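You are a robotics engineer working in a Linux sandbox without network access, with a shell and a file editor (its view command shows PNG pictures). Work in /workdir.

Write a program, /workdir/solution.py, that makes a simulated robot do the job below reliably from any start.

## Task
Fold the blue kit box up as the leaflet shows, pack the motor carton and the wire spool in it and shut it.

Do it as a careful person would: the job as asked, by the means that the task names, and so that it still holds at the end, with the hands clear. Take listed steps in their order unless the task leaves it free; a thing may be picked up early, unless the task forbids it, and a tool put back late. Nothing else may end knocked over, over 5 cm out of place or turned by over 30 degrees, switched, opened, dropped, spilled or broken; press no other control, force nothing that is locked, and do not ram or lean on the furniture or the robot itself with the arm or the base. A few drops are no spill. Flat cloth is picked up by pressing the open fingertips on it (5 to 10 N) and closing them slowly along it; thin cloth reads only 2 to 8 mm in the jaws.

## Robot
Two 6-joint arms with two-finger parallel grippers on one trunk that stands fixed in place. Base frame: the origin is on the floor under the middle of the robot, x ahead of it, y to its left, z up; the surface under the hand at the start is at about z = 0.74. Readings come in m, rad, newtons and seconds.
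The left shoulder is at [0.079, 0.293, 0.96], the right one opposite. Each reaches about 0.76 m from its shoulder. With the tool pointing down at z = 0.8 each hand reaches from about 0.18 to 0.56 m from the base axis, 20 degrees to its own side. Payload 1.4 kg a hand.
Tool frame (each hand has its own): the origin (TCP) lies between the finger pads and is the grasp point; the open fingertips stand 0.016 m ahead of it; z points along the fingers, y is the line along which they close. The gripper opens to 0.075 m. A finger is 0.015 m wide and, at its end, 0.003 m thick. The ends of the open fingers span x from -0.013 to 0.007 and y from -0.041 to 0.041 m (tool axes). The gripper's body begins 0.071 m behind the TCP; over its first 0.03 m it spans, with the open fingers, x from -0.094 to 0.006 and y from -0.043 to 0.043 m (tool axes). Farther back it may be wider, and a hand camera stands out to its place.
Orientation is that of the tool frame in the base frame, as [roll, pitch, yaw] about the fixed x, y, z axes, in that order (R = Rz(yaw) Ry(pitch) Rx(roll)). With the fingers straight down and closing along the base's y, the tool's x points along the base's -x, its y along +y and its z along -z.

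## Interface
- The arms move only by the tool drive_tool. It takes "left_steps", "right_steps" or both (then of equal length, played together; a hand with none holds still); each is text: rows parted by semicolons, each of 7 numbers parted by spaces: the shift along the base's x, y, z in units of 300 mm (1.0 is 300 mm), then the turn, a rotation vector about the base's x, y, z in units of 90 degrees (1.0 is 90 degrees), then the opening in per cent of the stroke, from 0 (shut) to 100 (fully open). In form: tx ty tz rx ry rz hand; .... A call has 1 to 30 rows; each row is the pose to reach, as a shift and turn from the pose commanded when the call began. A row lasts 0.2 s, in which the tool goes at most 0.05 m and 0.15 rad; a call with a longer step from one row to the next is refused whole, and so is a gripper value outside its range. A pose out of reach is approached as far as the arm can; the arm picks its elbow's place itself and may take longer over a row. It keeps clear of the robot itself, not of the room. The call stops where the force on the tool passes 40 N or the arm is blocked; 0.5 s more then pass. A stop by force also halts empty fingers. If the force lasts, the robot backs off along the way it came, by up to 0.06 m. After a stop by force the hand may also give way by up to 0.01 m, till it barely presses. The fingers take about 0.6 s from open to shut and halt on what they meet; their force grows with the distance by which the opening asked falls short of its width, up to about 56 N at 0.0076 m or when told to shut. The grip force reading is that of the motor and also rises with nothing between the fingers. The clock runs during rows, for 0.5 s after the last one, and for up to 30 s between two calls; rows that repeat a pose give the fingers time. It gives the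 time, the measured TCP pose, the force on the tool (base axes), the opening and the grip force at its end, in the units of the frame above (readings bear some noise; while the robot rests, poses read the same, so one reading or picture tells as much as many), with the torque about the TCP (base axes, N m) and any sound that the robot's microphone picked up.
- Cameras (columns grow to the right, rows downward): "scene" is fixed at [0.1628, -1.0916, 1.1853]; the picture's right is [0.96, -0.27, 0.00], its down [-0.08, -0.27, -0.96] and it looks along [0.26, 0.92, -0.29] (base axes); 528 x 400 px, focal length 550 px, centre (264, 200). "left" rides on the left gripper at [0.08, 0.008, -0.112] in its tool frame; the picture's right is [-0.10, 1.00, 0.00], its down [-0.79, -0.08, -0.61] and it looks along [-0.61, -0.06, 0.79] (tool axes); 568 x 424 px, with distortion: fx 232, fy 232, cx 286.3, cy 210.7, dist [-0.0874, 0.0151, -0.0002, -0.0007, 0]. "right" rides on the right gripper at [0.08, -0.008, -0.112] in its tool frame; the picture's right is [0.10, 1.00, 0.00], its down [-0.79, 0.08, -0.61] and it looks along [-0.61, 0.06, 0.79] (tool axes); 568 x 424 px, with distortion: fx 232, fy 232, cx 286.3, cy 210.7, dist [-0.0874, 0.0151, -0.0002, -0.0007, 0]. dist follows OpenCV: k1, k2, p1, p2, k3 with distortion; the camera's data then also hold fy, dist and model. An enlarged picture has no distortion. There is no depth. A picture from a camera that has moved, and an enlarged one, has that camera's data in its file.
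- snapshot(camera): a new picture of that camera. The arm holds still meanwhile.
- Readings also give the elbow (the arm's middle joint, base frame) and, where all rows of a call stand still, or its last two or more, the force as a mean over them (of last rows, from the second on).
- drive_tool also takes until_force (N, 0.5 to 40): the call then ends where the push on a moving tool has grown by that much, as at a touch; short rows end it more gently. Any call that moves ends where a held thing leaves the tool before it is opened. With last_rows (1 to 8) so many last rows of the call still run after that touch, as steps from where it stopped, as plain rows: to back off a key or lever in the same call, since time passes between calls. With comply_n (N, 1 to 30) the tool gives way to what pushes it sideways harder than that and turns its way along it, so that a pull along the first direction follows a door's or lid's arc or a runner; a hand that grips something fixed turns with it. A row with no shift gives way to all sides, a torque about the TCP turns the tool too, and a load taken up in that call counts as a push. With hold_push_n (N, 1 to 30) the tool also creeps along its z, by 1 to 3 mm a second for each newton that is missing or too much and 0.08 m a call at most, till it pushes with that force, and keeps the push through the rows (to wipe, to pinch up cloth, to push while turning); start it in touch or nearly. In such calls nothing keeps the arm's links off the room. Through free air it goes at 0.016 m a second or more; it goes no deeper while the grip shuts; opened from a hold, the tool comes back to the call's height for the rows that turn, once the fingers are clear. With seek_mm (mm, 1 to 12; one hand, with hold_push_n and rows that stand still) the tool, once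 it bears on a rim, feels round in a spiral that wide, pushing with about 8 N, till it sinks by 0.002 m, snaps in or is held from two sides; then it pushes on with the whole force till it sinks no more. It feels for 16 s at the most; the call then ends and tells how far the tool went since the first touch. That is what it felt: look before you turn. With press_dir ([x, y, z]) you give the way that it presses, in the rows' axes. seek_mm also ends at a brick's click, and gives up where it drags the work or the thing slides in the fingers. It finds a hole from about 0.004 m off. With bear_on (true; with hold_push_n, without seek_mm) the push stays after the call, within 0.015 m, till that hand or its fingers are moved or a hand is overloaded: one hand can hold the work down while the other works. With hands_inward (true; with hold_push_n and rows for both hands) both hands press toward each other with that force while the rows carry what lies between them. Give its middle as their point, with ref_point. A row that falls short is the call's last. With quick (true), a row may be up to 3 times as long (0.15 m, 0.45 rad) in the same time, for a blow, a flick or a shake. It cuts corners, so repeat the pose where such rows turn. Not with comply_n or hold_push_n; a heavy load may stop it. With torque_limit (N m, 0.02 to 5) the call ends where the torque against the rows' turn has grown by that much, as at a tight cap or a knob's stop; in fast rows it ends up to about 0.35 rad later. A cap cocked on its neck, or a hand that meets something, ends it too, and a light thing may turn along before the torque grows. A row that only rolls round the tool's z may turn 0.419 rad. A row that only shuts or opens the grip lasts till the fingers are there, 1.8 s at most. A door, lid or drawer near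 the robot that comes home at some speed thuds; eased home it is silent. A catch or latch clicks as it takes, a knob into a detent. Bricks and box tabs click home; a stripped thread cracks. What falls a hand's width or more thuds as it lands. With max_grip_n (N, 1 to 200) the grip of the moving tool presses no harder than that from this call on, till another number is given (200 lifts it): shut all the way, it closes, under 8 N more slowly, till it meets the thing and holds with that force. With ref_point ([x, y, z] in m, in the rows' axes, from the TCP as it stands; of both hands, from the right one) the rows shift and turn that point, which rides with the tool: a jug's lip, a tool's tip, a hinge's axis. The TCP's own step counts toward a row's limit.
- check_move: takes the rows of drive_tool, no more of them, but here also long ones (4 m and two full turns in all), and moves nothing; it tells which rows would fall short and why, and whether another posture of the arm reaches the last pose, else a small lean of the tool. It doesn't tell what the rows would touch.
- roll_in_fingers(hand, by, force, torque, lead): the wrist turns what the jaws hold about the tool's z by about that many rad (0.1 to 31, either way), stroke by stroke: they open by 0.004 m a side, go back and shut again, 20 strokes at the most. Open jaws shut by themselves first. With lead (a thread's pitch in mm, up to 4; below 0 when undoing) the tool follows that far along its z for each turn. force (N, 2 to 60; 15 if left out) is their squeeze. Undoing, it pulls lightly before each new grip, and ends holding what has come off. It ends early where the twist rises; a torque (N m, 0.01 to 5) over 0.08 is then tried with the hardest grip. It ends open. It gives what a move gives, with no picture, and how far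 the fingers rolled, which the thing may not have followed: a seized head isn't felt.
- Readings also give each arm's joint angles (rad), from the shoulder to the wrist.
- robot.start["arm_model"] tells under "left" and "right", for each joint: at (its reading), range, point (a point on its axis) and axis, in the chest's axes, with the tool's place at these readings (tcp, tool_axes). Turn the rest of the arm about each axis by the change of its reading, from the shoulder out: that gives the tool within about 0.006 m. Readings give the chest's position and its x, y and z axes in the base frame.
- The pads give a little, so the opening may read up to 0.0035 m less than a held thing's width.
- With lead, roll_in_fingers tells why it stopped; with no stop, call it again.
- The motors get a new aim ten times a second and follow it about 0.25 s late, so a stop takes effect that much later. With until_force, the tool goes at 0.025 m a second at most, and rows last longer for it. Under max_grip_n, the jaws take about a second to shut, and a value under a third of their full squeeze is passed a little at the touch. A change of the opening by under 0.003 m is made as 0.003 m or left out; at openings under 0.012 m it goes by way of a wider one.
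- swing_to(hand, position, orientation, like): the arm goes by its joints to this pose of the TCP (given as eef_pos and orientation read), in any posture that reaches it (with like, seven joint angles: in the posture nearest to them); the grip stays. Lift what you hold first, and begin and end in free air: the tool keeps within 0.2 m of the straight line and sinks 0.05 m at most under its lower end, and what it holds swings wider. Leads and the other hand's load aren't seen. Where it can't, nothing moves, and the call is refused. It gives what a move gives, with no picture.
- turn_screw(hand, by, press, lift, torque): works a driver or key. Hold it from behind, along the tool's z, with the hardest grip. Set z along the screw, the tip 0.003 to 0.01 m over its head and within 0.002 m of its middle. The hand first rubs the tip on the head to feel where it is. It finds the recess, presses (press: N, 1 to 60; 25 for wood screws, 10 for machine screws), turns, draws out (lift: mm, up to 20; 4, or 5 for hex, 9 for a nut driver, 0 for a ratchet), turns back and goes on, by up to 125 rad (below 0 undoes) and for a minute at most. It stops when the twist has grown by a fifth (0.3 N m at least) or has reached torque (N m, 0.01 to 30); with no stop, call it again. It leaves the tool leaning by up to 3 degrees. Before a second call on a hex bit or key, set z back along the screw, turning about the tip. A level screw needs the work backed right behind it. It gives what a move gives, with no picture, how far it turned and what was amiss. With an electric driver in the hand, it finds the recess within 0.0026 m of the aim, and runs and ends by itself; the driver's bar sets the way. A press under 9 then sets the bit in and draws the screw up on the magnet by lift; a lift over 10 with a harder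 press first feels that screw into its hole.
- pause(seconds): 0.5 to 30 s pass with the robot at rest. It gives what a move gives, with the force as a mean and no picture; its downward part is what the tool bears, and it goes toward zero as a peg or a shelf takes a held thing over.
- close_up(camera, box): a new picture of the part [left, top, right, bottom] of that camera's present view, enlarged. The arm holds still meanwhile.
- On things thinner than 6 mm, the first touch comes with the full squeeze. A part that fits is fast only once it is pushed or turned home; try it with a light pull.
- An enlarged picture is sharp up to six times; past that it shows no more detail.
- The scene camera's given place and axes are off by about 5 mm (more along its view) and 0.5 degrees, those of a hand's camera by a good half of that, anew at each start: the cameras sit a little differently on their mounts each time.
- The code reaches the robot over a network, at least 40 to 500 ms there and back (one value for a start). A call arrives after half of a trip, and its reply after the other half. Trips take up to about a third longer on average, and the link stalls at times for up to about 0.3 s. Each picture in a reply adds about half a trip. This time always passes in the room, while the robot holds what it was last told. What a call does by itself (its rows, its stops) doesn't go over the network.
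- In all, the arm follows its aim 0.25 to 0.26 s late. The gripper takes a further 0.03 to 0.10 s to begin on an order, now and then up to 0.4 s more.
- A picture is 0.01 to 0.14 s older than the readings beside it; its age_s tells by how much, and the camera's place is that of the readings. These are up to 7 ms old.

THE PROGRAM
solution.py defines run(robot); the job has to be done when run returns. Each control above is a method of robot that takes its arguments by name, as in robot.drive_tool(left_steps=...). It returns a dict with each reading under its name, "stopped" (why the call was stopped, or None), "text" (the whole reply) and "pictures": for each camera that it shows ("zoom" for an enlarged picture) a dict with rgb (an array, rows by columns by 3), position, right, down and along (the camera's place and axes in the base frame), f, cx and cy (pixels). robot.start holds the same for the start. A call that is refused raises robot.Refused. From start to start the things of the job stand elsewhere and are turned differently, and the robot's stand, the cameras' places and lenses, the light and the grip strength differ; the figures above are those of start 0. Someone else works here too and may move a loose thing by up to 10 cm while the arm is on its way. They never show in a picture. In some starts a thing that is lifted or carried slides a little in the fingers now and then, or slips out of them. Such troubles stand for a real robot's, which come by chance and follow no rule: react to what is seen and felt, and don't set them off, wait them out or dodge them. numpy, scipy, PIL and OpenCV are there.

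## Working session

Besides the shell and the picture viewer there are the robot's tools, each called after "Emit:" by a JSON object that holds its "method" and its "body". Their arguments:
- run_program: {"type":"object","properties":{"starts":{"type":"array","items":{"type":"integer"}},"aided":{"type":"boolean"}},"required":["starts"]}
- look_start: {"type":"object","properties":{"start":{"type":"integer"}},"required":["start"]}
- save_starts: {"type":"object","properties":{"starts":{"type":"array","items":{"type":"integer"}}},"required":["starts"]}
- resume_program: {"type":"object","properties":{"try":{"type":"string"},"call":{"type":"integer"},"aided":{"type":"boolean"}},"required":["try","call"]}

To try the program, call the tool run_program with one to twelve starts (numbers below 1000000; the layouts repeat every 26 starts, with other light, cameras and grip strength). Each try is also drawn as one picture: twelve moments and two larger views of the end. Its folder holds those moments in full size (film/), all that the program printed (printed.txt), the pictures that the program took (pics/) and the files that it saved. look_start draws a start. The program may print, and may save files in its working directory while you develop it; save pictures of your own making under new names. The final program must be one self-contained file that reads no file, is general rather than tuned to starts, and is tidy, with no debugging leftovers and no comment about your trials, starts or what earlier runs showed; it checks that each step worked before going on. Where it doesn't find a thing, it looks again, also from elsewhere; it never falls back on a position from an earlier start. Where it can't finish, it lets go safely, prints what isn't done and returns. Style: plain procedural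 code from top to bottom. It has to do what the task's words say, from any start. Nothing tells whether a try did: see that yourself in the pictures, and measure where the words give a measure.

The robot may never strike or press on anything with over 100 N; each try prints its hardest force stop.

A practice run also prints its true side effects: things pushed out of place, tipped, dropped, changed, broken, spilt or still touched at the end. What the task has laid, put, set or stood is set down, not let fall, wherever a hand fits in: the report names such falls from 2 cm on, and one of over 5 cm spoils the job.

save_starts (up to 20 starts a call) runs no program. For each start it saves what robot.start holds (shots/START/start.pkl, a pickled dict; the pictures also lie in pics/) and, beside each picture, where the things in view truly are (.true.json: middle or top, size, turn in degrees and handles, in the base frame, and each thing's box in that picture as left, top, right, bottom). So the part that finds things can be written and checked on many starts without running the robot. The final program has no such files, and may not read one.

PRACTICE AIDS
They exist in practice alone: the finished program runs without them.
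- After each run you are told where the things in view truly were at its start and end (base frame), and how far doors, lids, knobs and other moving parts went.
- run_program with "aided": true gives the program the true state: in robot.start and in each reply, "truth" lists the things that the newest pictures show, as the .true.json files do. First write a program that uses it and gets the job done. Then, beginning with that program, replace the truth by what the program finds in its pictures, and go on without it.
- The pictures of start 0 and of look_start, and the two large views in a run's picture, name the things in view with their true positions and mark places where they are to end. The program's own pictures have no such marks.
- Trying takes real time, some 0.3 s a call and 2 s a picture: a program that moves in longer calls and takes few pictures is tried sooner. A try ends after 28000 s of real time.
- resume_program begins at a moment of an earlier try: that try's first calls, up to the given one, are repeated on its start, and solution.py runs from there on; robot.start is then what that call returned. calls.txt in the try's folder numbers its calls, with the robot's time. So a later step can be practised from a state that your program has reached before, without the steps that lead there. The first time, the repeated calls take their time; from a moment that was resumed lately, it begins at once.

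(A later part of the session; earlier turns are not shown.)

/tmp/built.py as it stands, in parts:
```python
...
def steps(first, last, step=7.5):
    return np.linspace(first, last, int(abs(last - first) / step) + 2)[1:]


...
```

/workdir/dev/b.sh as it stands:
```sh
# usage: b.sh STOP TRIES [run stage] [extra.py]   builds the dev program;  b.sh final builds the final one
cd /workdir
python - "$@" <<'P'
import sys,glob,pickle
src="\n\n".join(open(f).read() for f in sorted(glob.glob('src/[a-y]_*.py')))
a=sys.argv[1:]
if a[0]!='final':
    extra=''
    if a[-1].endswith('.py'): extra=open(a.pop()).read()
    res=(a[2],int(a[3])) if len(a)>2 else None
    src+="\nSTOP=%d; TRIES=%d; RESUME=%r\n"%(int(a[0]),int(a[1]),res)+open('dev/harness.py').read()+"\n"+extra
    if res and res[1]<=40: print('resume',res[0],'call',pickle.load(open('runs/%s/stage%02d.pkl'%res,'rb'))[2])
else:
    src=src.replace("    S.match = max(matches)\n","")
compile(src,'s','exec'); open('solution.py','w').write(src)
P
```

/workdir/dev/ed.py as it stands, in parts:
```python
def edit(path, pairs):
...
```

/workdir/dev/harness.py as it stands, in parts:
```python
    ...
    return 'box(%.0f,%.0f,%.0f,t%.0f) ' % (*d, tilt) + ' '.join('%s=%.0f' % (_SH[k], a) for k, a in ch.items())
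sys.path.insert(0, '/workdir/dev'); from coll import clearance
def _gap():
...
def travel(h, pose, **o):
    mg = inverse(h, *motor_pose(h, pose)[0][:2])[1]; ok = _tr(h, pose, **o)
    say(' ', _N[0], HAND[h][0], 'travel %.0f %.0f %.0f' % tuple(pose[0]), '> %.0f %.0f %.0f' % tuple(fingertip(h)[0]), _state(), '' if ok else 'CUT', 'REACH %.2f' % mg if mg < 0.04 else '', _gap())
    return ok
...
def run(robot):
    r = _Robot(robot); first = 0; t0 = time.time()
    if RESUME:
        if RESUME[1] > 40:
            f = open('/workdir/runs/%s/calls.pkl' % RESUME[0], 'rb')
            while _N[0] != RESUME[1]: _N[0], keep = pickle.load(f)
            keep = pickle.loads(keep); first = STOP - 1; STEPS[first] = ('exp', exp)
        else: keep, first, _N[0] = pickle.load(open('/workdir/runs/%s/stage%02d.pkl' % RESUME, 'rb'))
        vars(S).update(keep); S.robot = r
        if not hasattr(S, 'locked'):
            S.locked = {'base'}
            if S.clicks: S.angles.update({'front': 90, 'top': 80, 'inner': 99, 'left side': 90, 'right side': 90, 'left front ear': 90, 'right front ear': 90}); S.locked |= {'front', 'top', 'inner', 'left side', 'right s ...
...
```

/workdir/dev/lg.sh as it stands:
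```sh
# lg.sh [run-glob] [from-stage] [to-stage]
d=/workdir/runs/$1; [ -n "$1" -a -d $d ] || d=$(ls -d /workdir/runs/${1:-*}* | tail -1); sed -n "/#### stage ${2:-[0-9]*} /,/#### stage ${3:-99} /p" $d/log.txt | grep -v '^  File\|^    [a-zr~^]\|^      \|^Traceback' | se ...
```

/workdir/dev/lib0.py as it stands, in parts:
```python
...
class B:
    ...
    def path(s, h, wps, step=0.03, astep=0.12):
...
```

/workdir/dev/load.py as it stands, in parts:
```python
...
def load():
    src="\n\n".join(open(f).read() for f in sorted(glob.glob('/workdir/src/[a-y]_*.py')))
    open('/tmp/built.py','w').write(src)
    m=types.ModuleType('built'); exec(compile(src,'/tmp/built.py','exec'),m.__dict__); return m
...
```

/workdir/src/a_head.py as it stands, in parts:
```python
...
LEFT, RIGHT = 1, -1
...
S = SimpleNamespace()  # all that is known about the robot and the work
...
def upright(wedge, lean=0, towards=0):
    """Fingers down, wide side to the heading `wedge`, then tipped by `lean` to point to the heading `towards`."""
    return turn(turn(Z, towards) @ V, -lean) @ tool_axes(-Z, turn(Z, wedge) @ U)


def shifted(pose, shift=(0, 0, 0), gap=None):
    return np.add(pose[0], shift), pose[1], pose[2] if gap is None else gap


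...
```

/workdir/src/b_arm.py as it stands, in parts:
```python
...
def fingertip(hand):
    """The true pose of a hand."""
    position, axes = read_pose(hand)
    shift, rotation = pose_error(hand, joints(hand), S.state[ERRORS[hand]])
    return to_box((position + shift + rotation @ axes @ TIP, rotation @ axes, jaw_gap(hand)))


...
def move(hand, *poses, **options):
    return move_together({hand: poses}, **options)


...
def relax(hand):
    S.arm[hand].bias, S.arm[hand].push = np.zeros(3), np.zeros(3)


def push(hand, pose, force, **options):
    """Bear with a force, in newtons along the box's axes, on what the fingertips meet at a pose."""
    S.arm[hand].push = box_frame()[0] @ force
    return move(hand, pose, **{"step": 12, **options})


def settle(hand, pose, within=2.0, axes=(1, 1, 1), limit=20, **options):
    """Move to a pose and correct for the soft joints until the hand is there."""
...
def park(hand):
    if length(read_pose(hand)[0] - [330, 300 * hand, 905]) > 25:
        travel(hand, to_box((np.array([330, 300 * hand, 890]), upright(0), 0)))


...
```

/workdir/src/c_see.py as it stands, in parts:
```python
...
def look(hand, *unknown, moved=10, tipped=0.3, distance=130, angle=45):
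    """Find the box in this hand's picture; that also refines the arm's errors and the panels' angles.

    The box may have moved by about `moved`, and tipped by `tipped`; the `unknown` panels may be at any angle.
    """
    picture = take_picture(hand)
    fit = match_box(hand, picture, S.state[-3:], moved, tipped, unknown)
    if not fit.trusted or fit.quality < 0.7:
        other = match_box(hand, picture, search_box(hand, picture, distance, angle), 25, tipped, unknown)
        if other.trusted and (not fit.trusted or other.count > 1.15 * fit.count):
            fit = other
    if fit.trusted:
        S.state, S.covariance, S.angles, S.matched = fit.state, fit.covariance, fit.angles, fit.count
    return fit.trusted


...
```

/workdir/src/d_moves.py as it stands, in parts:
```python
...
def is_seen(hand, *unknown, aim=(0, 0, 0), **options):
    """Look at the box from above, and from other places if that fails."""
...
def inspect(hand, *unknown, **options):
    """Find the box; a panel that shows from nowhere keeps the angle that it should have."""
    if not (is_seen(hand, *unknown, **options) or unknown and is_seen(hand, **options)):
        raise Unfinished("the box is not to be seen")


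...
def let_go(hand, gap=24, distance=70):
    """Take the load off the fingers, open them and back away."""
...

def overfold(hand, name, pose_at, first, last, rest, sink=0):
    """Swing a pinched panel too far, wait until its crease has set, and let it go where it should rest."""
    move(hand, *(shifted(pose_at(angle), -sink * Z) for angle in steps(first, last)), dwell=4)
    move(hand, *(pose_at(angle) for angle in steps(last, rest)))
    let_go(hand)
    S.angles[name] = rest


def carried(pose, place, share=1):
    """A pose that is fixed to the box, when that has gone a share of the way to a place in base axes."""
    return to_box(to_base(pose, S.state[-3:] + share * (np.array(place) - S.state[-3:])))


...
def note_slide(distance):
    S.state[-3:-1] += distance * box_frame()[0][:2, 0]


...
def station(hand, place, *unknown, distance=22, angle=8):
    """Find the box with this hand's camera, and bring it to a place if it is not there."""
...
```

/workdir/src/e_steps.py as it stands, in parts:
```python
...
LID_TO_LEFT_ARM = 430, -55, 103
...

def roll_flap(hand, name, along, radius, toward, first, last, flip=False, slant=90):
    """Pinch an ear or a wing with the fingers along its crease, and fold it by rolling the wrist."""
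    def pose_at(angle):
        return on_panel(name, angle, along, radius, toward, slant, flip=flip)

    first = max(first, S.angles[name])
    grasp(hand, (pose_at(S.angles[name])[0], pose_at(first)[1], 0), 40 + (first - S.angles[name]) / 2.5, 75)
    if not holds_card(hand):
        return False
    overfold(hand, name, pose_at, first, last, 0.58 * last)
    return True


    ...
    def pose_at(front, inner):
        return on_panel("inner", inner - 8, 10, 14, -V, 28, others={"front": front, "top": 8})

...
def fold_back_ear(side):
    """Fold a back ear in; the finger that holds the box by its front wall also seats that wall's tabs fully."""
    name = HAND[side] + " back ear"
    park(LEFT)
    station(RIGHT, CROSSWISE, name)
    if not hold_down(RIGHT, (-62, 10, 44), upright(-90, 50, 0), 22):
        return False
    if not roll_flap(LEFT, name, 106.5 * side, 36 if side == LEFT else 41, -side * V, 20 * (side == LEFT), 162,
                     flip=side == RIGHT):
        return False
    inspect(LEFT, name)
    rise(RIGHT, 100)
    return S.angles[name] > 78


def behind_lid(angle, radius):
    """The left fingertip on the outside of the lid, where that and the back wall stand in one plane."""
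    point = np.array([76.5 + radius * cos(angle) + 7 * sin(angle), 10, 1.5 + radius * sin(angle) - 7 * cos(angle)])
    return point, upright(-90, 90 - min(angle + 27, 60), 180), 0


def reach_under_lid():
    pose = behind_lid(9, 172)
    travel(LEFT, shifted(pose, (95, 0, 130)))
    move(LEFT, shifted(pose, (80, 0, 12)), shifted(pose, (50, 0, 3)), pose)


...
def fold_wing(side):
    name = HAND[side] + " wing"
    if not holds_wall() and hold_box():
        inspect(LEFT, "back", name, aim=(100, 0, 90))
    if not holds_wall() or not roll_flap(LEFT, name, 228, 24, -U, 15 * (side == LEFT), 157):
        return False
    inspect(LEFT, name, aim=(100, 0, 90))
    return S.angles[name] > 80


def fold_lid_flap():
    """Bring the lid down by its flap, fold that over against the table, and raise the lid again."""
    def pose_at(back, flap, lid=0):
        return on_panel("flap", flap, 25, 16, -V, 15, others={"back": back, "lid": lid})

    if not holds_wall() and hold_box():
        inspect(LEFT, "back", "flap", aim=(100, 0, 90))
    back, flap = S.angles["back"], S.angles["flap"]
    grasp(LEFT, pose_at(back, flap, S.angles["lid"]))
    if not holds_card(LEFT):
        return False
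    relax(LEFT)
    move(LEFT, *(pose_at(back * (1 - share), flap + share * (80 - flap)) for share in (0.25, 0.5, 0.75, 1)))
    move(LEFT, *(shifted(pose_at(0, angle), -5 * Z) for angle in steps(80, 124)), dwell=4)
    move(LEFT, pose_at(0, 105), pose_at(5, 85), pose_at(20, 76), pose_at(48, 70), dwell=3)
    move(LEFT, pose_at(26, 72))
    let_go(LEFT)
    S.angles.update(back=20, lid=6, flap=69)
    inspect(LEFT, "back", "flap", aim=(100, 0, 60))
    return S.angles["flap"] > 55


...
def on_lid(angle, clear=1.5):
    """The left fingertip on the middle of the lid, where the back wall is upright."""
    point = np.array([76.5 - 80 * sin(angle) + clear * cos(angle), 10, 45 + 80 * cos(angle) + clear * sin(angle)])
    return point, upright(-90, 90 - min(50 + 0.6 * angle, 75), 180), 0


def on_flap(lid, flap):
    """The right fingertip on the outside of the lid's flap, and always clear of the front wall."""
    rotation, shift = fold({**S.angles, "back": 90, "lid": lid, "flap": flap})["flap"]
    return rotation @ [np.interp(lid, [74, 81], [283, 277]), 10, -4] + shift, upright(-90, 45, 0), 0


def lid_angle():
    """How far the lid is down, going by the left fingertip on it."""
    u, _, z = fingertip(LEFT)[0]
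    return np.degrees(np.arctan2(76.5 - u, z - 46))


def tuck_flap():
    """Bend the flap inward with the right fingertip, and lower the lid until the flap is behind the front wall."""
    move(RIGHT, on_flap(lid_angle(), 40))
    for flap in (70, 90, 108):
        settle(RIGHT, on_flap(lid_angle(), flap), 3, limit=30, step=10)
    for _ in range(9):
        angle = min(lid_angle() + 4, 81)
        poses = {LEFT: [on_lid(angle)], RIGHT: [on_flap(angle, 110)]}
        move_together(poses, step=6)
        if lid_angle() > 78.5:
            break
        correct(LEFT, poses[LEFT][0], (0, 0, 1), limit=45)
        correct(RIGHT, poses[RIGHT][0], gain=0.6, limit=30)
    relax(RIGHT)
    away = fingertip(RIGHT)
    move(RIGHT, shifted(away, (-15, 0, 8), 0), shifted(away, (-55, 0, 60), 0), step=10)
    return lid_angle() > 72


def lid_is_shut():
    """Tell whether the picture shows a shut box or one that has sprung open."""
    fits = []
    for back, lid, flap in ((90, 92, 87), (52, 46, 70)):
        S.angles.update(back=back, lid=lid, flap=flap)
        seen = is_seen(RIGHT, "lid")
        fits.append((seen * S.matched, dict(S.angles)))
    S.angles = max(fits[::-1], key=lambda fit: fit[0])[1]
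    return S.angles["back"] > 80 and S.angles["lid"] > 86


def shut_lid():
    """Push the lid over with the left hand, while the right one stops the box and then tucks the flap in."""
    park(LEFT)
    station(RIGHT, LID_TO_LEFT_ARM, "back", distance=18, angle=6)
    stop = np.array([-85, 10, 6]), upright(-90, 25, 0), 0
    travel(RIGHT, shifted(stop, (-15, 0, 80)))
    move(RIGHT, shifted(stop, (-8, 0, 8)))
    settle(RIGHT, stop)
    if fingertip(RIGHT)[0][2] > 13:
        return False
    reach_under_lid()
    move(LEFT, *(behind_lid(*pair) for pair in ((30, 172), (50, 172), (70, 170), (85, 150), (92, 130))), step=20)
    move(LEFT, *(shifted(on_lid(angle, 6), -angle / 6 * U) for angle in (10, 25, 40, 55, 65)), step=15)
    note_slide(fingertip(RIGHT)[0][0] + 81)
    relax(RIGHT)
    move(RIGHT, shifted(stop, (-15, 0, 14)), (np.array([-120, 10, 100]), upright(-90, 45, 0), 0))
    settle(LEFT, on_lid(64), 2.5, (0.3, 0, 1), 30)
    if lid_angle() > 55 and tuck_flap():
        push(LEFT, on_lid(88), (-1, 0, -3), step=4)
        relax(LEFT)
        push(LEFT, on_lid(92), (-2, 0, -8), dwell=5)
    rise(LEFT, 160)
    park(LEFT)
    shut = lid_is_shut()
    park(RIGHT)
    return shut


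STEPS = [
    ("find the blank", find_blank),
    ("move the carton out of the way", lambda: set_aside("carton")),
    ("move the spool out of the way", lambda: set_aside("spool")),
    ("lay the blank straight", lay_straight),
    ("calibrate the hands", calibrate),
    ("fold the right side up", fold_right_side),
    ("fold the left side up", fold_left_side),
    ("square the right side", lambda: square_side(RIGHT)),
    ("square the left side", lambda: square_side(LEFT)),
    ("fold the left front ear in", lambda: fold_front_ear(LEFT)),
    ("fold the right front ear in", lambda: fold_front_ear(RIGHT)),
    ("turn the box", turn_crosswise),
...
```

```bash
cd /workdir; cat dev/ed.py; cat > /tmp/e.py <<'E'
import sys; sys.path.insert(0,'/workdir/dev')
from ed import edit
edit('src/e_steps.py', [
("roll_flap(LEFT, name, 228, 24, -U, 15 * (side == LEFT), 157)", "roll_flap(LEFT, name, 228, 28, -U, 15 * (side == LEFT), 166)"),
("steps(80, 124)", "steps(80, 139)"),
("pose_at(0, 105), pose_at(5, 85), pose_at(20, 76), pose_at(48, 70), dwell=3", "pose_at(0, 110), pose_at(5, 85), pose_at(20, 80), pose_at(48, 76), dwell=3"),
("move(LEFT, pose_at(26, 72))", "move(LEFT, pose_at(26, 80))"),
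("lid=6, flap=69", "lid=4, flap=78"),
('return S.angles["flap"] > 55', 'return S.angles["flap"] > 66'),
("(52, 46, 70)", "(52, 46, 80)"),
])
E
python /tmp/e.py; for s in 7 4 6 20; do sh dev/b.sh 24 1 087_start$s 17; done; sh dev/b.sh 24 1 087_start7 17
```

```text
def edit(path, pairs):
    s=open('/workdir/src/'+path).read()
    for a,b in pairs:
        if isinstance(a,tuple):
            i=s.index(a[0]); j=s.index(a[1],i); s=s[:i]+b+s[j:]
        else:
            assert s.count(a)==1,(a,s.count(a)); s=s.replace(a,b)
    open('/workdir/src/'+path,'w').write(s)
resume 087_start7 call 433
resume 087_start4 call 414
resume 087_start6 call 439
resume 087_start20 call 471
resume 087_start7 call 433Traceback (most recent call last):
  File "/tmp/e.py", line 3, in <module>
    edit('src/e_steps.py', [
    ~~~~^^^^^^^^^^^^^^^^^^^^
    ("roll_flap(LEFT, name, 228, 24, -U, 15 * (side == LEFT), 157)", "roll_flap(LEFT, name, 228, 28, -U, 15 * (side == LEFT), 166)"),
    ^^^^^^^^^^^^^^^^^^^^^^^^^^^^^^^^^^^^^^^^^^^^^^^^^^^^^^^^^^^^^^^^^^^^^^^^^^^^^^^^^^^^^^^^^^^^^^^^^^^^^^^^^^^^^^^^^^^^^^^^^^^^^^^^^
    ...<5 lines>...
    ("(52, 46, 70)", "(52, 46, 80)"),
    ^^^^^^^^^^^^^^^^^^^^^^^^^^^^^^^^^
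    ])
    ^^
  File "/workdir/dev/ed.py", line 2, in edit
    s=open('/workdir/src/'+path).read()
      ~~~~^^^^^^^^^^^^^^^^^^^^^^
FileNotFoundError: [Errno 2] No such file or directory: '/workdir/src/src/e_steps.py'
```

```bash
cd /workdir; sed -i "s#'src/e_steps.py'#'e_steps.py'#" /tmp/e.py; python /tmp/e.py
python - <<'E'
s=open('/workdir/dev/harness.py').read()
s=s.replace("""    if RESUME:
        if RESUME[1] > 40:""","""    global RESUME
    if RESUME and '_' not in RESUME[0]:
        import glob
        def far(d):
            try: k = pickle.load(open(d + '/stage%02d.pkl' % RESUME[1], 'rb'))[0]['reply']
            except OSError: return 1e9
            return abs(k['time'] - robot.start['time']) + 100 * sum(np.abs(np.subtract(k[h + '_joint angles'], robot.start[h + '_joint angles'])).sum() for h in ('left', 'right'))
        RESUME = (min((d for r0 in RESUME[0].split(',') for d in glob.glob('/workdir/runs/%s_start*' % r0)), key=far).split('/')[-1], RESUME[1]); print('from', RESUME)
    if RESUME:
        if RESUME[1] > 40:""")
open('/workdir/dev/harness.py','w').write(s)
s=open('/workdir/dev/b.sh').read()
s=s.replace("""    if res and res[1]<=40: print('resume',res[0],'call',pickle.load(open('runs/%s/stage%02d.pkl'%res,'rb'))[2])""",
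"""    if res and res[1]<=40:
        for r0 in res[0].split(','):
            for f in sorted(glob.glob('runs/%s/stage%02d.pkl'%(r0 if '_' in r0 else r0+'_start*',res[1]))): print(f.split('/')[1],'call',pickle.load(open(f,'rb'))[2])""")
open('/workdir/dev/b.sh','w').write(s)
E
sh dev/b.sh 24 1 087 17
```

```text
087_start10 call 459
087_start12 call 506
087_start17 call 437
087_start20 call 471
087_start4 call 414
087_start6 call 439
087_start7 call 433
087_start9 call 432
```

Emit:
{"method": "resume_program", "body": {"try": "087_start7", "call": 433, "aided": true}}

```text
start 7: the program ran to its end; ended at 993 s after 175 calls; force stops 0; side effects: none; picture: runs/088_start7/film.png
truly, at the start (base frame, m): blue kit box middle [0.44, 0.012, 0.741], turned -129.0 degrees; motor carton middle [0.393, 0.336, 0.754], turned -130.0 degrees; blue kit box inside top [0.441, 0.011, 0.743], turned -129.0 degrees; wire spool middle [0.396, -0.21, 0.753], turned -113.0 degrees; blue kit box right side middle [0.371, -0.072, 0.741], turned to 0.0 degrees (shut 90.0, open 0.0); blue kit box right front ear middle [0.294, -0.008, 0.741], turned to -0.0 degrees (shut 90.0, open 0.0); blue kit box right back ear middle [0.447, -0.133, 0.741], turned to 0.0 degrees (shut 90.0, open 0.0); blue kit box front wall middle [0.364, 0.074, 0.741], turned to -0.0 degrees (shut 90.0, open 0.0); blue kit box back wall middle [0.516, -0.05, 0.741], turned to -0.0 degrees (shut 90.0, open 0.0); blue kit box right lid wing middle [0.528, -0.187, 0.741], turned to 0.0 degrees (shut 90.0, open 0.0); blue kit box wall top middle [0.344, 0.09, 0.741], turned to -0.0 degrees (shut 90.0, open 0.0); blue kit box inner wall middle [0.326, 0.106, 0.741], turned to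 0.0 degrees (shut 90.0, open 0.0); blue kit box lid middle [0.588, -0.109, 0.741], turned to 0.0 degrees (shut 90.0, open 0.0); blue kit box left side middle [0.508, 0.096, 0.741], turned to 0.0 degrees (shut 90.0, open 0.0); blue kit box left front ear middle [0.431, 0.159, 0.741], turned to -0.0 degrees (shut 90.0, open 0.0); blue kit box left back ear middle [0.584, 0.034, 0.741], turned to 0.0 degrees (shut 90.0, open 0.0)
truly, at the end (base frame, m): blue kit box middle [0.439, -0.057, 0.741], turned 13.0 degrees; motor carton middle [0.403, -0.056, 0.757], turned -167.0 degrees; blue kit box inside top [0.439, -0.056, 0.743], turned 13.0 degrees; wire spool middle [0.476, -0.046, 0.756], turned -119.0 degrees; blue kit box wall top middle [0.455, -0.129, 0.785], turned to 86.5 degrees (shut 90.0, open 0.0); blue kit box front wall middle [0.456, -0.132, 0.763], turned to 89.3 degrees (shut 90.0, open 0.0); blue kit box lid flap middle [0.454, -0.121, 0.772], turned to 87.9 degrees (shut 90.0, open 0.0); blue kit box inner wall middle [0.455, -0.125, 0.764], turned to 92.5 degrees (shut 90.0, open 0.0); blue kit box left side middle [0.355, -0.076, 0.763], turned to 91.5 degrees (shut 90.0, open 0.0); blue kit box left lid wing middle [0.358, -0.071, 0.771], turned to 88.7 degrees (shut 90.0, open 0.0); blue kit box lid middle [0.438, -0.05, 0.787], turned to 91.1 degrees (shut 90.0, open 0.0); blue kit box left back ear middle [0.363, 0.001, 0.762], turned to 89.6 degrees (shut 90.0, open 0.0); blue kit box back wall middle [0.422, 0.019, 0.763], turned to 86.9 degrees (shut 90.0, open 0.0); blue kit box right lid wing middle [0.519, -0.035, 0.771], turned to 88.9 degrees (shut 90.0, open 0.0); blue kit box right back ear middle [0.484, 0.028, 0.763], turned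 to 89.3 degrees (shut 90.0, open 0.0); blue kit box right side middle [0.524, -0.038, 0.763], turned to 89.5 degrees (shut 90.0, open 0.0)
truly, parts that move: blue kit box right side turns from 90 (shut) to 0 (open) degrees: 0 at the start, -0.1 to 141.3 on the way, 89.5 at the end; blue kit box right front ear turns from 90 (shut) to 0 (open) degrees: -0 at the start, -14.4 to 157.9 on the way, 89.5 at the end; blue kit box right back ear turns from 90 (shut) to 0 (open) degrees: 0 at the start, -14.4 to 151 on the way, 89.3 at the end; blue kit box front wall turns from 90 (shut) to 0 (open) degrees: -0 at the start, -0 to 90.8 on the way, 89.3 at the end; blue kit box back wall turns from 90 (shut) to 0 (open) degrees: -0 at the start, -1.2 to 90.6 on the way, 86.9 at the end; blue kit box right lid wing turns from 90 (shut) to 0 (open) degrees: 0 at the start, 0 to 152.6 on the way, 88.9 at the end; blue kit box wall top turns from 90 (shut) to 0 (open) degrees: -0 at the start, -0 to 94.7 on the way, 86.5 at the end; blue kit box inner wall turns from 90 (shut) to 0 (open) degrees: 0 at the start, 0 to 124.3 on the way, 92.5 at the end
from ('087_start7', 17)
end 24 calls 608 retries []
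```

Emit:
{"method": "resume_program", "body": {"try": "087_start6", "call": 439, "aided": true}}

```text
start 6: the program ran to its end; ended at 1068 s after 160 calls; force stops 0; side effects: none; picture: runs/089_start6/film.png
truly, at the start (base frame, m): blue kit box middle [0.428, 0.018, 0.741], turned -131.0 degrees; motor carton middle [0.409, 0.288, 0.754], turned -87.0 degrees; blue kit box inside top [0.43, 0.017, 0.743], turned -131.0 degrees; wire spool middle [0.449, -0.225, 0.753], turned -73.0 degrees; blue kit box inner wall middle [0.317, 0.114, 0.741], turned to 0.0 degrees (shut 90.0, open 0.0); blue kit box wall top middle [0.335, 0.098, 0.741], turned to -0.0 degrees (shut 90.0, open 0.0); blue kit box front wall middle [0.354, 0.082, 0.741], turned to -0.0 degrees (shut 90.0, open 0.0); blue kit box left front ear middle [0.423, 0.165, 0.741], turned to -0.0 degrees (shut 90.0, open 0.0); blue kit box right front ear middle [0.282, 0.002, 0.741], turned to -0.0 degrees (shut 90.0, open 0.0); blue kit box left side middle [0.499, 0.1, 0.741], turned to 0.0 degrees (shut 90.0, open 0.0); blue kit box right side middle [0.358, -0.064, 0.741], turned to 0.0 degrees (shut 90.0, open 0.0); blue kit box back wall middle [0.503, -0.046, 0.741], turned to -0.0 degrees (shut 90.0, open 0.0); blue kit box left back ear middle [0.573, 0.036, 0.741], turned to 0.0 degrees (shut 90.0, open 0.0); blue kit box right back ear middle [0.432, -0.128, 0.741], turned to 0.0 degrees (shut 90.0, open 0.0); blue kit box right lid wing middle [0.511, -0.183, 0.741], turned to 0.0 degrees (shut 90.0, open 0.0); blue kit box lid middle [0.573, -0.107, 0.741], turned to 0.0 degrees (shut 90.0, open 0.0)
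truly, at the end (base frame, m): blue kit box middle [0.415, -0.064, 0.741], turned 13.0 degrees; motor carton middle [0.385, -0.063, 0.757], turned 13.0 degrees; blue kit box inside top [0.415, -0.062, 0.743], turned 13.0 degrees; wire spool middle [0.452, -0.059, 0.756], turned -70.0 degrees; blue kit box wall top middle [0.432, -0.135, 0.785], turned to 85.8 degrees (shut 90.0, open 0.0); blue kit box front wall middle [0.432, -0.139, 0.763], turned to 89.3 degrees (shut 90.0, open 0.0); blue kit box lid flap middle [0.43, -0.127, 0.771], turned to 87.6 degrees (shut 90.0, open 0.0); blue kit box inner wall middle [0.431, -0.132, 0.764], turned to 93.2 degrees (shut 90.0, open 0.0); blue kit box left side middle [0.331, -0.083, 0.763], turned to 90.5 degrees (shut 90.0, open 0.0); blue kit box left lid wing middle [0.334, -0.078, 0.77], turned to 88.1 degrees (shut 90.0, open 0.0); blue kit box lid middle [0.414, -0.056, 0.786], turned to 91.6 degrees (shut 90.0, open 0.0); blue kit box left back ear middle [0.339, -0.006, 0.763], turned to 89.5 degrees (shut 90.0, open 0.0); blue kit box back wall middle [0.398, 0.012, 0.763], turned to 86.9 degrees (shut 90.0, open 0.0); blue kit box right back ear middle [0.46, 0.022, 0.763], turned to 89.3 degrees (shut 90.0, open 0.0); blue kit box right lid wing middle [0.495, -0.041, 0.77], turned to 88.9 degrees (shut 90.0, open 0.0); blue kit box right side middle [0.5, -0.044, 0.763], turned to 89.5 degrees (shut 90.0, open 0.0)
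truly, parts that move: blue kit box inner wall turns from 90 (shut) to 0 (open) degrees: 0 at the start, 0 to 127.4 on the way, 93.2 at the end; blue kit box wall top turns from 90 (shut) to 0 (open) degrees: -0 at the start, -0 to 94.7 on the way, 85.8 at the end; blue kit box front wall turns from 90 (shut) to 0 (open) degrees: -0 at the start, -0 to 91.1 on the way, 89.3 at the end; blue kit box left front ear turns from 90 (shut) to 0 (open) degrees: -0 at the start, -26.7 to 156.6 on the way, 89.6 at the end; blue kit box right front ear turns from 90 (shut) to 0 (open) degrees: -0 at the start, -27 to 158.7 on the way, 89.5 at the end; blue kit box left side turns from 90 (shut) to 0 (open) degrees: 0 at the start, -0.1 to 145.8 on the way, 90.5 at the end; blue kit box right side turns from 90 (shut) to 0 (open) degrees: 0 at the start, -0.1 to 145.9 on the way, 89.5 at the end; blue kit box back wall turns from 90 (shut) to 0 (open) degrees: -0 at the start, -1.6 to 90.7 on the way, 86.9 at the end
from ('087_start6', 17)
end 24 calls 599 retries []
```

```bash
cd /workdir; sh dev/lg.sh 088_start7 17 19 | grep -v travel;  sh dev/lg.sh 089_start6 17 19 | grep 'w[LR]'; sh dev/lg.sh 089_start6 23 | sed -n '20,60p'
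```

```text
#### stage 17 fold the left wing call 433 top 92.5 time 700.4 real 0
 435 l 189 111 103 > 188 111 103 F1,-1,2 g46  
 436 l jaws 0 > 2.1  wL=14 lid=3
 438 l 184 56 108 > 182 59 108 F0,2,0 g3  flap=-19 wL=152 lid=-1 
 439 l 170 80 124 > 170 80 123 F-1,-2,0 g2  flap=-8 wL=96 
 440 l 170 80 123 > 169 80 123 F1,-0,0 g2  
 441 l jaws 24 > 24.0  wL=89
 442 l 221 80 170 > 221 83 170 F1,3,-2 g24  
LOOK 444 l 263/0.76 ok [432.5 -57.2 102.8] err [-1.1 -0.7 -0.2] in 95/88 top 84/92 wL 88/89 lid -3/0 cpu1.0
#### stage 18 fold the right wing call 444 top 92.5 time 727.7 real 23
 446 l 190 -111 102 > 192 -115 107 F0,2,0 g40  
 447 l 190 -111 102 > 191 -109 98 b-2,3,-5 F0,-6,-2 g40  
 448 l 190 -111 102 > 188 -109 99 b-3,1,-1 F-0,-0,-1 g40  
 449 l 190 -111 102 > 188 -110 103 b-1,-0,1 F1,0,1 g40  
 450 l jaws 0 > 1.9  wR=2
 452 l 186 -56 106 > 192 -53 100 b-1,-0,1 F3,-1,1 g2  flap=-18 wR=153 REACH -0.21 
 453 l 173 -80 122 > 179 -80 116 b-1,-0,1 F3,6,-1 g2 box(2,-0,0,t0) flap=-8 lid=-3 wR=96 REACH -0.12 
 454 l 179 -80 116 > 181 -80 115 F0,-2,0 g2 box(2,-0,0,t0) 
 455 l jaws 24 > 24.1 box(2,-0,0,t0) lid=-1 wR=89
 456 l 231 -79 163 > 226 -78 157 F-0,2,-2 g24 box(2,-0,0,t0) 
LOOK 458 l 265/0.82 ok [432.6 -55.7 102.4] err [ 0. -0.2 -0.6] in 95/88 top 84/92 cpu1.0
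#### stage 19 fold the lid's flap call 458 top 92.2 time 756.3 real 50
 442 l jaws 0 > 1.9  wL=14
 444 l 184 56 109 > 182 59 109 F2,1,0 g3  flap=-19 lid=-0 wL=151 
 445 l 169 80 124 > 171 78 123 F-1,-3,-1 g2 box(-0,-2,0,t0) flap=-8 wL=97 
 447 l jaws 24 > 24.1 box(-0,-2,0,t0) wL=88
LOOK 450 l 276/0.76 ok [427.5 -59. 102.9] err [-1.6 -0.3 -0.2] in 95/88 top 84/92 lid -3/0 wL 87/88 beL 90/95 cpu1.3
 454 l jaws 0 > 2.2 box(-0,-2,0,t0) lid=-2 wR=2
 456 l 186 -56 106 > 191 -55 99 b-1,1,-4 F4,-2,2 g2 box(-2,-1,0,t0) flap=-18 lid=3 wR=153 REACH -0.18 
 457 l 172 -80 122 > 178 -81 116 b-1,1,-4 F3,2,0 g2 box(-0,-3,-1,t0) flap=-8 lid=-2 wR=96 REACH -0.10 
 459 l jaws 24 > 24.1 box(-0,-3,-1,t0) wR=89
 566 r -85 10 6 > -86 10 7 b2,0,-1 F-1,-1,1 g0 box(0,3,-0,t0) 
 567 l travel 342 10 151 > 343 9 153 box(0,3,-0,t0) 
 568 l 247 10 21 > 249 10 20 F1,1,1 g0 box(0,3,-0,t0) 
 569 l 79 10 132 > 84 11 132 F1,1,1 g0 box(-6,2,-0,t0) lid=10 bk=79 
 570 l -4 10 84 > 4 10 88 F7,4,1 g0 box(-6,2,-0,t0) lid=58 bk=91 
 571 r -120 10 100 > -119 10 101 F2,3,0 g0 box(-2,1,-0,t0) beR=91 
 572 l 5 10 81 > 5 9 84 F-4,-3,2 g0 box(-3,1,-0,t0) lid=62 
 573 r -71 10 111 > -72 10 108 F1,3,-1 g0 box(-3,1,-0,t0) 
 574 r -68 10 100 > -71 9 103 F-2,-4,-1 g0 box(-3,1,-0,t0) 
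 575 r -68 10 100 > -68 11 99 b3,1,-3 F-1,-5,-1 g0 box(-3,1,-0,t0) 
 576 r -63 10 95 > -65 11 95 b3,1,-3 F-1,0,1 g0 box(-2,1,-0,t0) flap=86 
 577 r -58 10 92 > -61 10 92 b3,1,-3 F-2,-0,0 g0  flap=97 lid=64 bk=89 
 578 r -58 10 92 > -59 9 92 b5,0,-3 F-2,0,0 g0  flap=102 
 579 l 4 10 78 > 5 10 83 F3,2,0 g0  flap=106 
 579 r -60 10 82 > -59 9 83 b5,0,-3 F-1,0,1 g0  
 580 l 4 10 78 > 5 9 81 b0,0,-4 F-2,-3,2 g0  lid=68 bk=87 
 580 r -60 10 82 > -59 9 82 b5,1,-4 F-2,-0,2 g0  
 581 l 3 10 76 > 4 9 77 b0,0,-7 F-3,-3,2 g0  lid=73 bk=85 
 581 r -61 10 79 > -60 10 79 b5,2,-3 F-0,-0,1 g0  
 582 l 1 10 73 > 4 9 73 b0,0,-7 F2,0,2 g0  flap=104 lid=76 beL=91 
 582 r -62 10 72 > -60 10 71 b4,2,-3 F-1,0,1 g0  
 583 l 0 10 69 > 2 9 68 b0,0,-8 F1,1,1 g0 box(-0,2,-0,t0) flap=101 lid=79 
 583 r -63 10 65 > -62 11 63 b3,1,-3 F-2,-6,-1 g0 box(-0,2,-0,t0) 
 584 l -1 10 64 > 1 9 64 b0,0,-7 F1,-0,2 g0  flap=95 lid=82 
 584 r -65 10 59 > -64 10 59 b2,1,-2 F-1,-3,0 g0  
 585 l -2 10 60 > -0 9 59 b0,0,-7 F2,-1,1 g0  flap=91 lid=85 
 585 r -66 10 54 > -66 11 54 b1,1,-2 F-0,2,1 g0  
 586 r -121 11 114 > -119 11 109 F0,0,-1 g0  
 587 l -3 10 49 > -3 9 44 b0,0,-7 F-1,-2,3 g0  flap=86 lid=94 bk=89 
 588 l -4 10 44 > -4 9 42 F1,0,7 g0  flap=88 lid=92 bk=90 
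 589 l -4 9 160 > -2 11 155 F-0,-1,-1 g0 box(-0,2,-0,t0) bk=87 
 590 l travel 374 18 150 > 375 18 149 box(-0,2,-0,t0) 
 591 r travel -67 84 106 > -71 88 102 box(-0,2,-0,t0) 
LOOK 592 r 182/0.80 ok [435.1 -60.6 102.9] err [ 3.1 0.1 -0.1] lid 97/92 beL 95/90 cpu1.5
 593 r travel -68 83 106 > -70 85 105 box(1,3,0,t0) 
LOOK 594 r 111/0.52? 111/0.52? FAILED [435.1 -60.6 102.9] err [ 3.1 0.1 -0.1] flap 80/88 lid 46/92 beL 95/90 bk 52/87 cpu2.1
 595 r travel -117 94 104 > -116 94 102 box(1,3,0,t0) 
LOOK 596 r 192/0.63? 192/0.64? FAILED [435.1 -60.6 102.9] err [ 3.1 0.1 -0.1] flap 80/88 lid 46/92 beL 95/90 cpu3.0
 597 r travel -43 105 164 > -44 106 161 box(1,3,0,t0) 
LOOK 598 r 140/0.49? 16/0.07? FAILED [435.1 -60.6 102.9] err [ 3.1 0.1 -0.1] flap 80/88 lid 46/92 beL 95/90 bk 52/87 cpu2.2
 599 r travel -210 156 150 > -207 156 151 box(1,3,0,t0) 
```

```bash
cd /workdir; sh dev/lg.sh 087_start6 23 | sed -n '51,75p'; sh dev/lg.sh 087_start20 23 | sed -n '26,75p' | cut -c1-130
```

```text
 591 l -2 10 61 > 1 10 65 b0,-0,-21 F3,1,7 g0 box(4,2,-1,t0) 
 591 r -65 10 56 > -65 9 55 b-0,1,-0 F1,-0,0 g0 box(4,2,-1,t0) 
 592 r -120 9 115 > -118 11 111 F1,1,-1 g0 box(4,2,-1,t0) bk=88 flap=90 REACH 0.04 
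 593 l -3 10 49 > -2 11 65 b0,-0,-25 F6,1,16 g0 box(4,2,-1,t0) bk=91 lid=76 flap=93 
 594 l -4 10 44 > -2 11 64 F9,4,15 g0 box(3,1,-1,t0) 
 595 l -2 11 160 > 1 12 157 F5,5,-1 g0  bk=70 wR=86 lid=58 flap=70 wL=86 
 596 l travel 372 15 150 > 371 15 150 box(21,-22,-6,t0) beR=88 lid=43 
 597 r travel -67 84 106 > -69 88 103 box(21,-22,-6,t0) bk=36 
LOOK 598 r 114/0.31? 50/0.18? FAILED [431.6 -58.5 103.5] err [-16.5 -25.8 5.5] bk 90/36 beL 95/90 lid 92/43 flap 87/70 cpu2.9
 599 r travel -116 96 104 > -114 96 103 box(21,-22,-6,t0) 
LOOK 600 r 183/0.69? 183/0.69? FAILED [431.6 -58.5 103.5] err [-16.5 -25.8 5.5] bk 90/36 beL 95/90 lid 92/43 flap 87/70 cpu2.4
 601 r travel -42 106 164 > -44 106 163 box(21,-22,-6,t0) 
LOOK 602 r 151/0.39? 130/0.32? FAILED [431.6 -58.5 103.5] err [-16.5 -25.8 5.5] bk 90/36 beL 95/90 lid 92/43 flap 87/70 cpu2.2
 603 r travel -67 84 106 > -64 85 109 box(21,-22,-6,t0) 
LOOK 604 r 350/0.88 ok [449.4 -31.2 98.3] err [1.4 1.5 0.3] lid 40/43 cpu1.3
 605 r travel -249 157 150 > -247 160 147 box(-1,2,-0,t0) 
 606 l 345 71 160 > 345 73 158 F-1,0,-1 g0 box(-1,2,-0,t0) 
 607 r -246 160 157 > -245 161 153 F-1,1,-3 g0 box(-1,2,-0,t0) 
#### again 23 call 607
 608 r travel -74 78 106 > -74 77 107 box(-1,2,-0,t0) 
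LOOK 609 r 304/0.89 ok [448.8 -31.5 98.4] err [0.8 1.2 0.4] bk 37/36 cpu1.3
 610 r travel -248 157 150 > -246 158 149  
 611 r travel -73 10 100 > -76 9 105  
 612 r -73 10 15 > -75 9 18 F-1,2,1 g40  
 613 r -73 10 15 > -75 9 15 b1,1,-3 F1,-5,-1 g40  
 605 l 5 10 81 > 5 8 85 b-0,0,-4 F3,1,2 g0 box(-3,1,-0,t0) 
 606 l 5 10 81 > 4 8 83 b0,-0,-7 F-3,-4,1 g0 box(-3,1,-0,t0) lid=62 
 607 r -72 10 108 > -74 11 105 F-0,-4,-1 g0 box(-3,1,-0,t0) 
 608 r -69 10 98 > -71 10 96 F-0,0,0 g0 box(-3,1,-0,t0) 
 609 r -69 10 98 > -69 11 97 b2,-0,1 F-0,0,0 g0 box(-3,1,-0,t0) 
 610 r -64 10 92 > -67 10 95 b2,-0,1 F-3,-4,1 g0 box(-3,1,-0,t0) flap=78 
 611 r -64 10 92 > -65 10 93 b5,-0,-1 F-2,-0,1 g0 box(-3,1,-0,t0) flap=84 
 612 r -58 10 89 > -61 9 90 b5,-0,-1 F-4,-4,0 g0  lid=65 flap=91 
 613 l 3 10 77 > 4 8 78 b0,-0,-7 F2,-0,2 g0  bk=87 lid=70 
 613 r -61 10 80 > -61 9 82 b5,-0,-1 F0,2,2 g0  
 614 l 2 10 74 > 3 8 72 b0,-0,-9 F0,-1,0 g0 box(2,1,-0,t0) lid=76 flap=85 
 614 r -62 10 74 > -61 9 76 b5,-0,-2 F-1,0,1 g0 box(2,1,-0,t0) 
 615 l -0 10 68 > 2 9 68 b0,-0,-7 F1,-1,2 g0 box(4,0,-0,t0) beL=90 lid=80 flap=82 
 615 r -64 10 63 > -62 8 64 b5,1,-3 F-2,-1,1 g0 box(4,0,-0,t0) 
 616 l -1 10 63 > 2 9 67 b0,-0,-7 F3,1,2 g0 box(4,0,-0,t0) 
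 616 r -65 10 58 > -64 9 58 b4,2,-4 F-2,0,2 g0 box(4,0,-0,t0) 
 617 l -1 10 63 > 2 9 67 b0,-0,-10 F2,-0,6 g0 box(4,0,-0,t0) 
 617 r -65 10 58 > -64 10 58 b3,2,-4 F-1,-0,2 g0 box(4,0,-0,t0) 
 618 l -2 10 63 > 2 9 67 b0,-0,-14 F3,0,5 g0 box(4,0,-0,t0) 
 618 r -65 10 57 > -65 10 58 b3,2,-4 F-1,-0,1 g0 box(4,0,-0,t0) 
 619 l -2 10 63 > 2 9 66 b0,-0,-17 F5,1,9 g0 box(4,0,-0,t0) 
 619 r -65 10 57 > -65 9 58 b3,2,-4 F-2,-0,0 g0 box(4,0,-0,t0) 
 620 l -2 10 62 > 2 9 66 b0,-0,-21 F4,-1,8 g0 box(4,0,-0,t0) 
 620 r -65 10 57 > -65 9 58 b3,3,-4 F-6,-4,1 g0 box(4,0,-0,t0) 
 621 l -2 10 62 > 2 9 66 b0,-0,-25 F3,0,10 g0 box(4,0,-0,t0) 
 621 r -65 10 56 > -65 10 56 b3,3,-5 F-2,0,1 g0 box(4,0,-0,t0) 
 622 r -120 10 116 > -117 12 111 F2,4,0 g0 box(3,1,-0,t0) bk=91 flap=62 
 623 l -3 10 49 > -8 8 50 b0,-0,-28 F5,2,11 g0  lid=86 flap=28 
 624 l -4 10 44 > -8 7 50 F1,-1,10 g0  flap=25 
 625 l -8 7 160 > -7 8 156 F6,5,-3 g0  bk=82 lid=67 flap=45 
 626 l travel 371 20 150 > 367 22 151  lid=64 
 627 r travel -67 84 106 > -68 82 105  bk=79 
LOOK 628 r 108/0.56? 108/0.56? FAILED [434.1 -56.9 103.2] err [-0.8 0.2 0.2] beL 96/90 bk 90/79 lid 92/63 flap 87/45 cpu2.2
 629 r travel -117 95 104 > -117 95 102  
LOOK 630 r 220/0.76 ok [435.2 -56.9 103.4] err [0.4 0.2 0.4] beL 96/90 lid 58/63 flap 87/45 cpu1.2
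 631 r travel -67 84 106 > -69 85 105  
LOOK 632 r 131/0.58? 6/0.03? FAILED [435.2 -56.9 103.4] err [0.4 0.2 0.4] beL 96/90 bk 52/79 lid 46/63 flap 70/45 cpu2.3
 633 r travel -117 95 104 > -115 96 101  
LOOK 634 r 184/0.60? 183/0.60? FAILED [435.2 -56.9 103.4] err [0.4 0.2 0.4] beL 96/90 lid 46/63 flap 70/45 cpu2.9
 635 r travel -42 106 164 > -44 108 162  
LOOK 636 r 134/0.36? 11/0.09? FAILED [435.2 -56.9 103.4] err [0.4 0.2 0.4] beL 96/90 bk 52/79 lid 46/63 flap 70/45 cpu2.5
 637 r travel -212 159 150 > -210 158 149  
 638 l 367 23 161 > 366 24 160 F1,1,-2 g0  
 639 r -211 158 160 > -210 158 158 F1,-1,-1 g0  
#### again 23 call 639
 640 r travel -67 84 106 > -70 83 109  
LOOK 641 r 136/0.64? 136/0.64? FAILED [435.2 -56.9 103.4] err [0.4 0.2 0.4] beL 96/90 bk 83/79 lid 58/63 flap 87/45 cpu2.7
 642 r travel -117 95 104 > -114 96 103  
LOOK 643 r 227/0.77 ok [435.5 -56.7 103.4] err [0.7 0.4 0.4] beL 96/90 lid 60/63 flap 87/45 cpu1.4
 644 r travel -100 10 86 > -101 11 88  
```

```bash
cd /workdir; cat > /tmp/e.py <<'E'
import sys; sys.path.insert(0,'/workdir/dev')
from ed import edit
edit('d_moves.py', [
(("def overfold(", "def carried("), '''def overfold(hand, name, pose_at, first, last, rest, sink=0, parting_push=None):
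    """Swing a pinched panel too far, wait until its crease has set, and let it go where it should rest."""
    move(hand, *(shifted(pose_at(angle), -sink * Z) for angle in steps(first, last)), dwell=4)
    move(hand, *(pose_at(angle) for angle in steps(last, rest)))
    if parting_push is not None:
        relax(hand)
        push(hand, shifted(fingertip(hand), gap=0), parting_push)
    let_go(hand)
    S.angles[name] = rest


'''),
])
edit('e_steps.py', [
("first, last, flip=False, slant=90):", "first, last, flip=False, slant=90, **options):"),
("overfold(hand, name, pose_at, first, last, 0.58 * last)", "overfold(hand, name, pose_at, first, last, 0.58 * last, **options)"),
('''    """Fold a back ear in; the finger that holds the box by its front wall also seats that wall's tabs fully."""''',
'''    """Fold a back ear in, and then push its side outward, where the lid's wing will pass it.

    The finger that holds the box by its front wall also seats that wall's tabs fully.
    """'''),
("flip=side == RIGHT):", "flip=side == RIGHT, parting_push=4 * side * V):"),
("np.interp(lid, [74, 81], [283, 277])", "np.interp(lid, [68, 76, 81], [283, 287, 277])"),
("    return lid_angle() > 72\n", "    return lid_angle() > 78\n"),
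(("def lid_is_shut(", "STEPS = ["), '''def shut_lid():
    """Push the lid over with the left hand, while the right one stops the box and then tucks the flap in."""
    park(LEFT)
    station(RIGHT, LID_TO_LEFT_ARM, "back", distance=18, angle=6)
    stop = np.array([-85, 10, 6]), upright(-90, 25, 0), 0
    travel(RIGHT, shifted(stop, (-15, 0, 80)))
    move(RIGHT, shifted(stop, (-8, 0, 8)))
    settle(RIGHT, stop)
    if fingertip(RIGHT)[0][2] > 13:
        return False
    behind = [behind_lid(*pair) for pair in ((30, 172), (50, 172), (70, 170), (85, 150), (92, 130))]
    over = [shifted(on_lid(angle, 6), -angle / 6 * U) for angle in (10, 25, 40, 55, 65)]
    reach_under_lid()
    move(LEFT, *behind, step=20)
    move(LEFT, *over, step=15)
    note_slide(fingertip(RIGHT)[0][0] + 81)
    relax(RIGHT)
    move(RIGHT, shifted(stop, (-15, 0, 14)), (np.array([-120, 10, 100]), upright(-90, 45, 0), 0))
    wings_in = lid_angle() > 54
    if wings_in:
        settle(LEFT, on_lid(64), 2.5, (0.3, 0, 1), 30)
    tucked = wings_in and tuck_flap()
    if tucked:
        push(LEFT, on_lid(88), (-1, 0, -3), step=4)
        relax(LEFT)
        push(LEFT, on_lid(92), (-2, 0, -8), dwell=5)
    sprung = {"back": 48, "lid": 0.55 * lid_angle(), "flap": 78}
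    relax(LEFT)
    move(LEFT, *(on_lid(angle, 8) for angle in steps(lid_angle(), 10, 15)), behind[-1], behind[-3], behind_lid(60, 260))
    park(LEFT)
    S.angles.update(back=88, lid=92, flap=87)
    shut = tucked and is_seen(RIGHT, "lid") and S.angles["back"] > 80 and S.angles["lid"] > 84
    if not shut:
        S.angles.update(sprung)
        inspect(RIGHT, "back", "lid")
    park(RIGHT)
    return shut


'''),
])
edit('c_see.py', [("S.state, S.covariance, S.angles, S.matched = fit.state, fit.covariance, fit.angles, fit.count", "S.state, S.covariance, S.angles = fit.state, fit.covariance, fit.angles")])
E
python /tmp/e.py; grep -n "S.matched" src/*.py dev/harness.py; sh dev/b.sh 24 2 087 14
```

```text
087_start10 call 386
087_start12 call 438
087_start17 call 371
087_start20 call 405
087_start4 call 349
087_start6 call 370
087_start7 call 367
087_start9 call 369
```

```bash
cd /workdir; sh dev/b.sh 24 3
```

```text
(no output)
```

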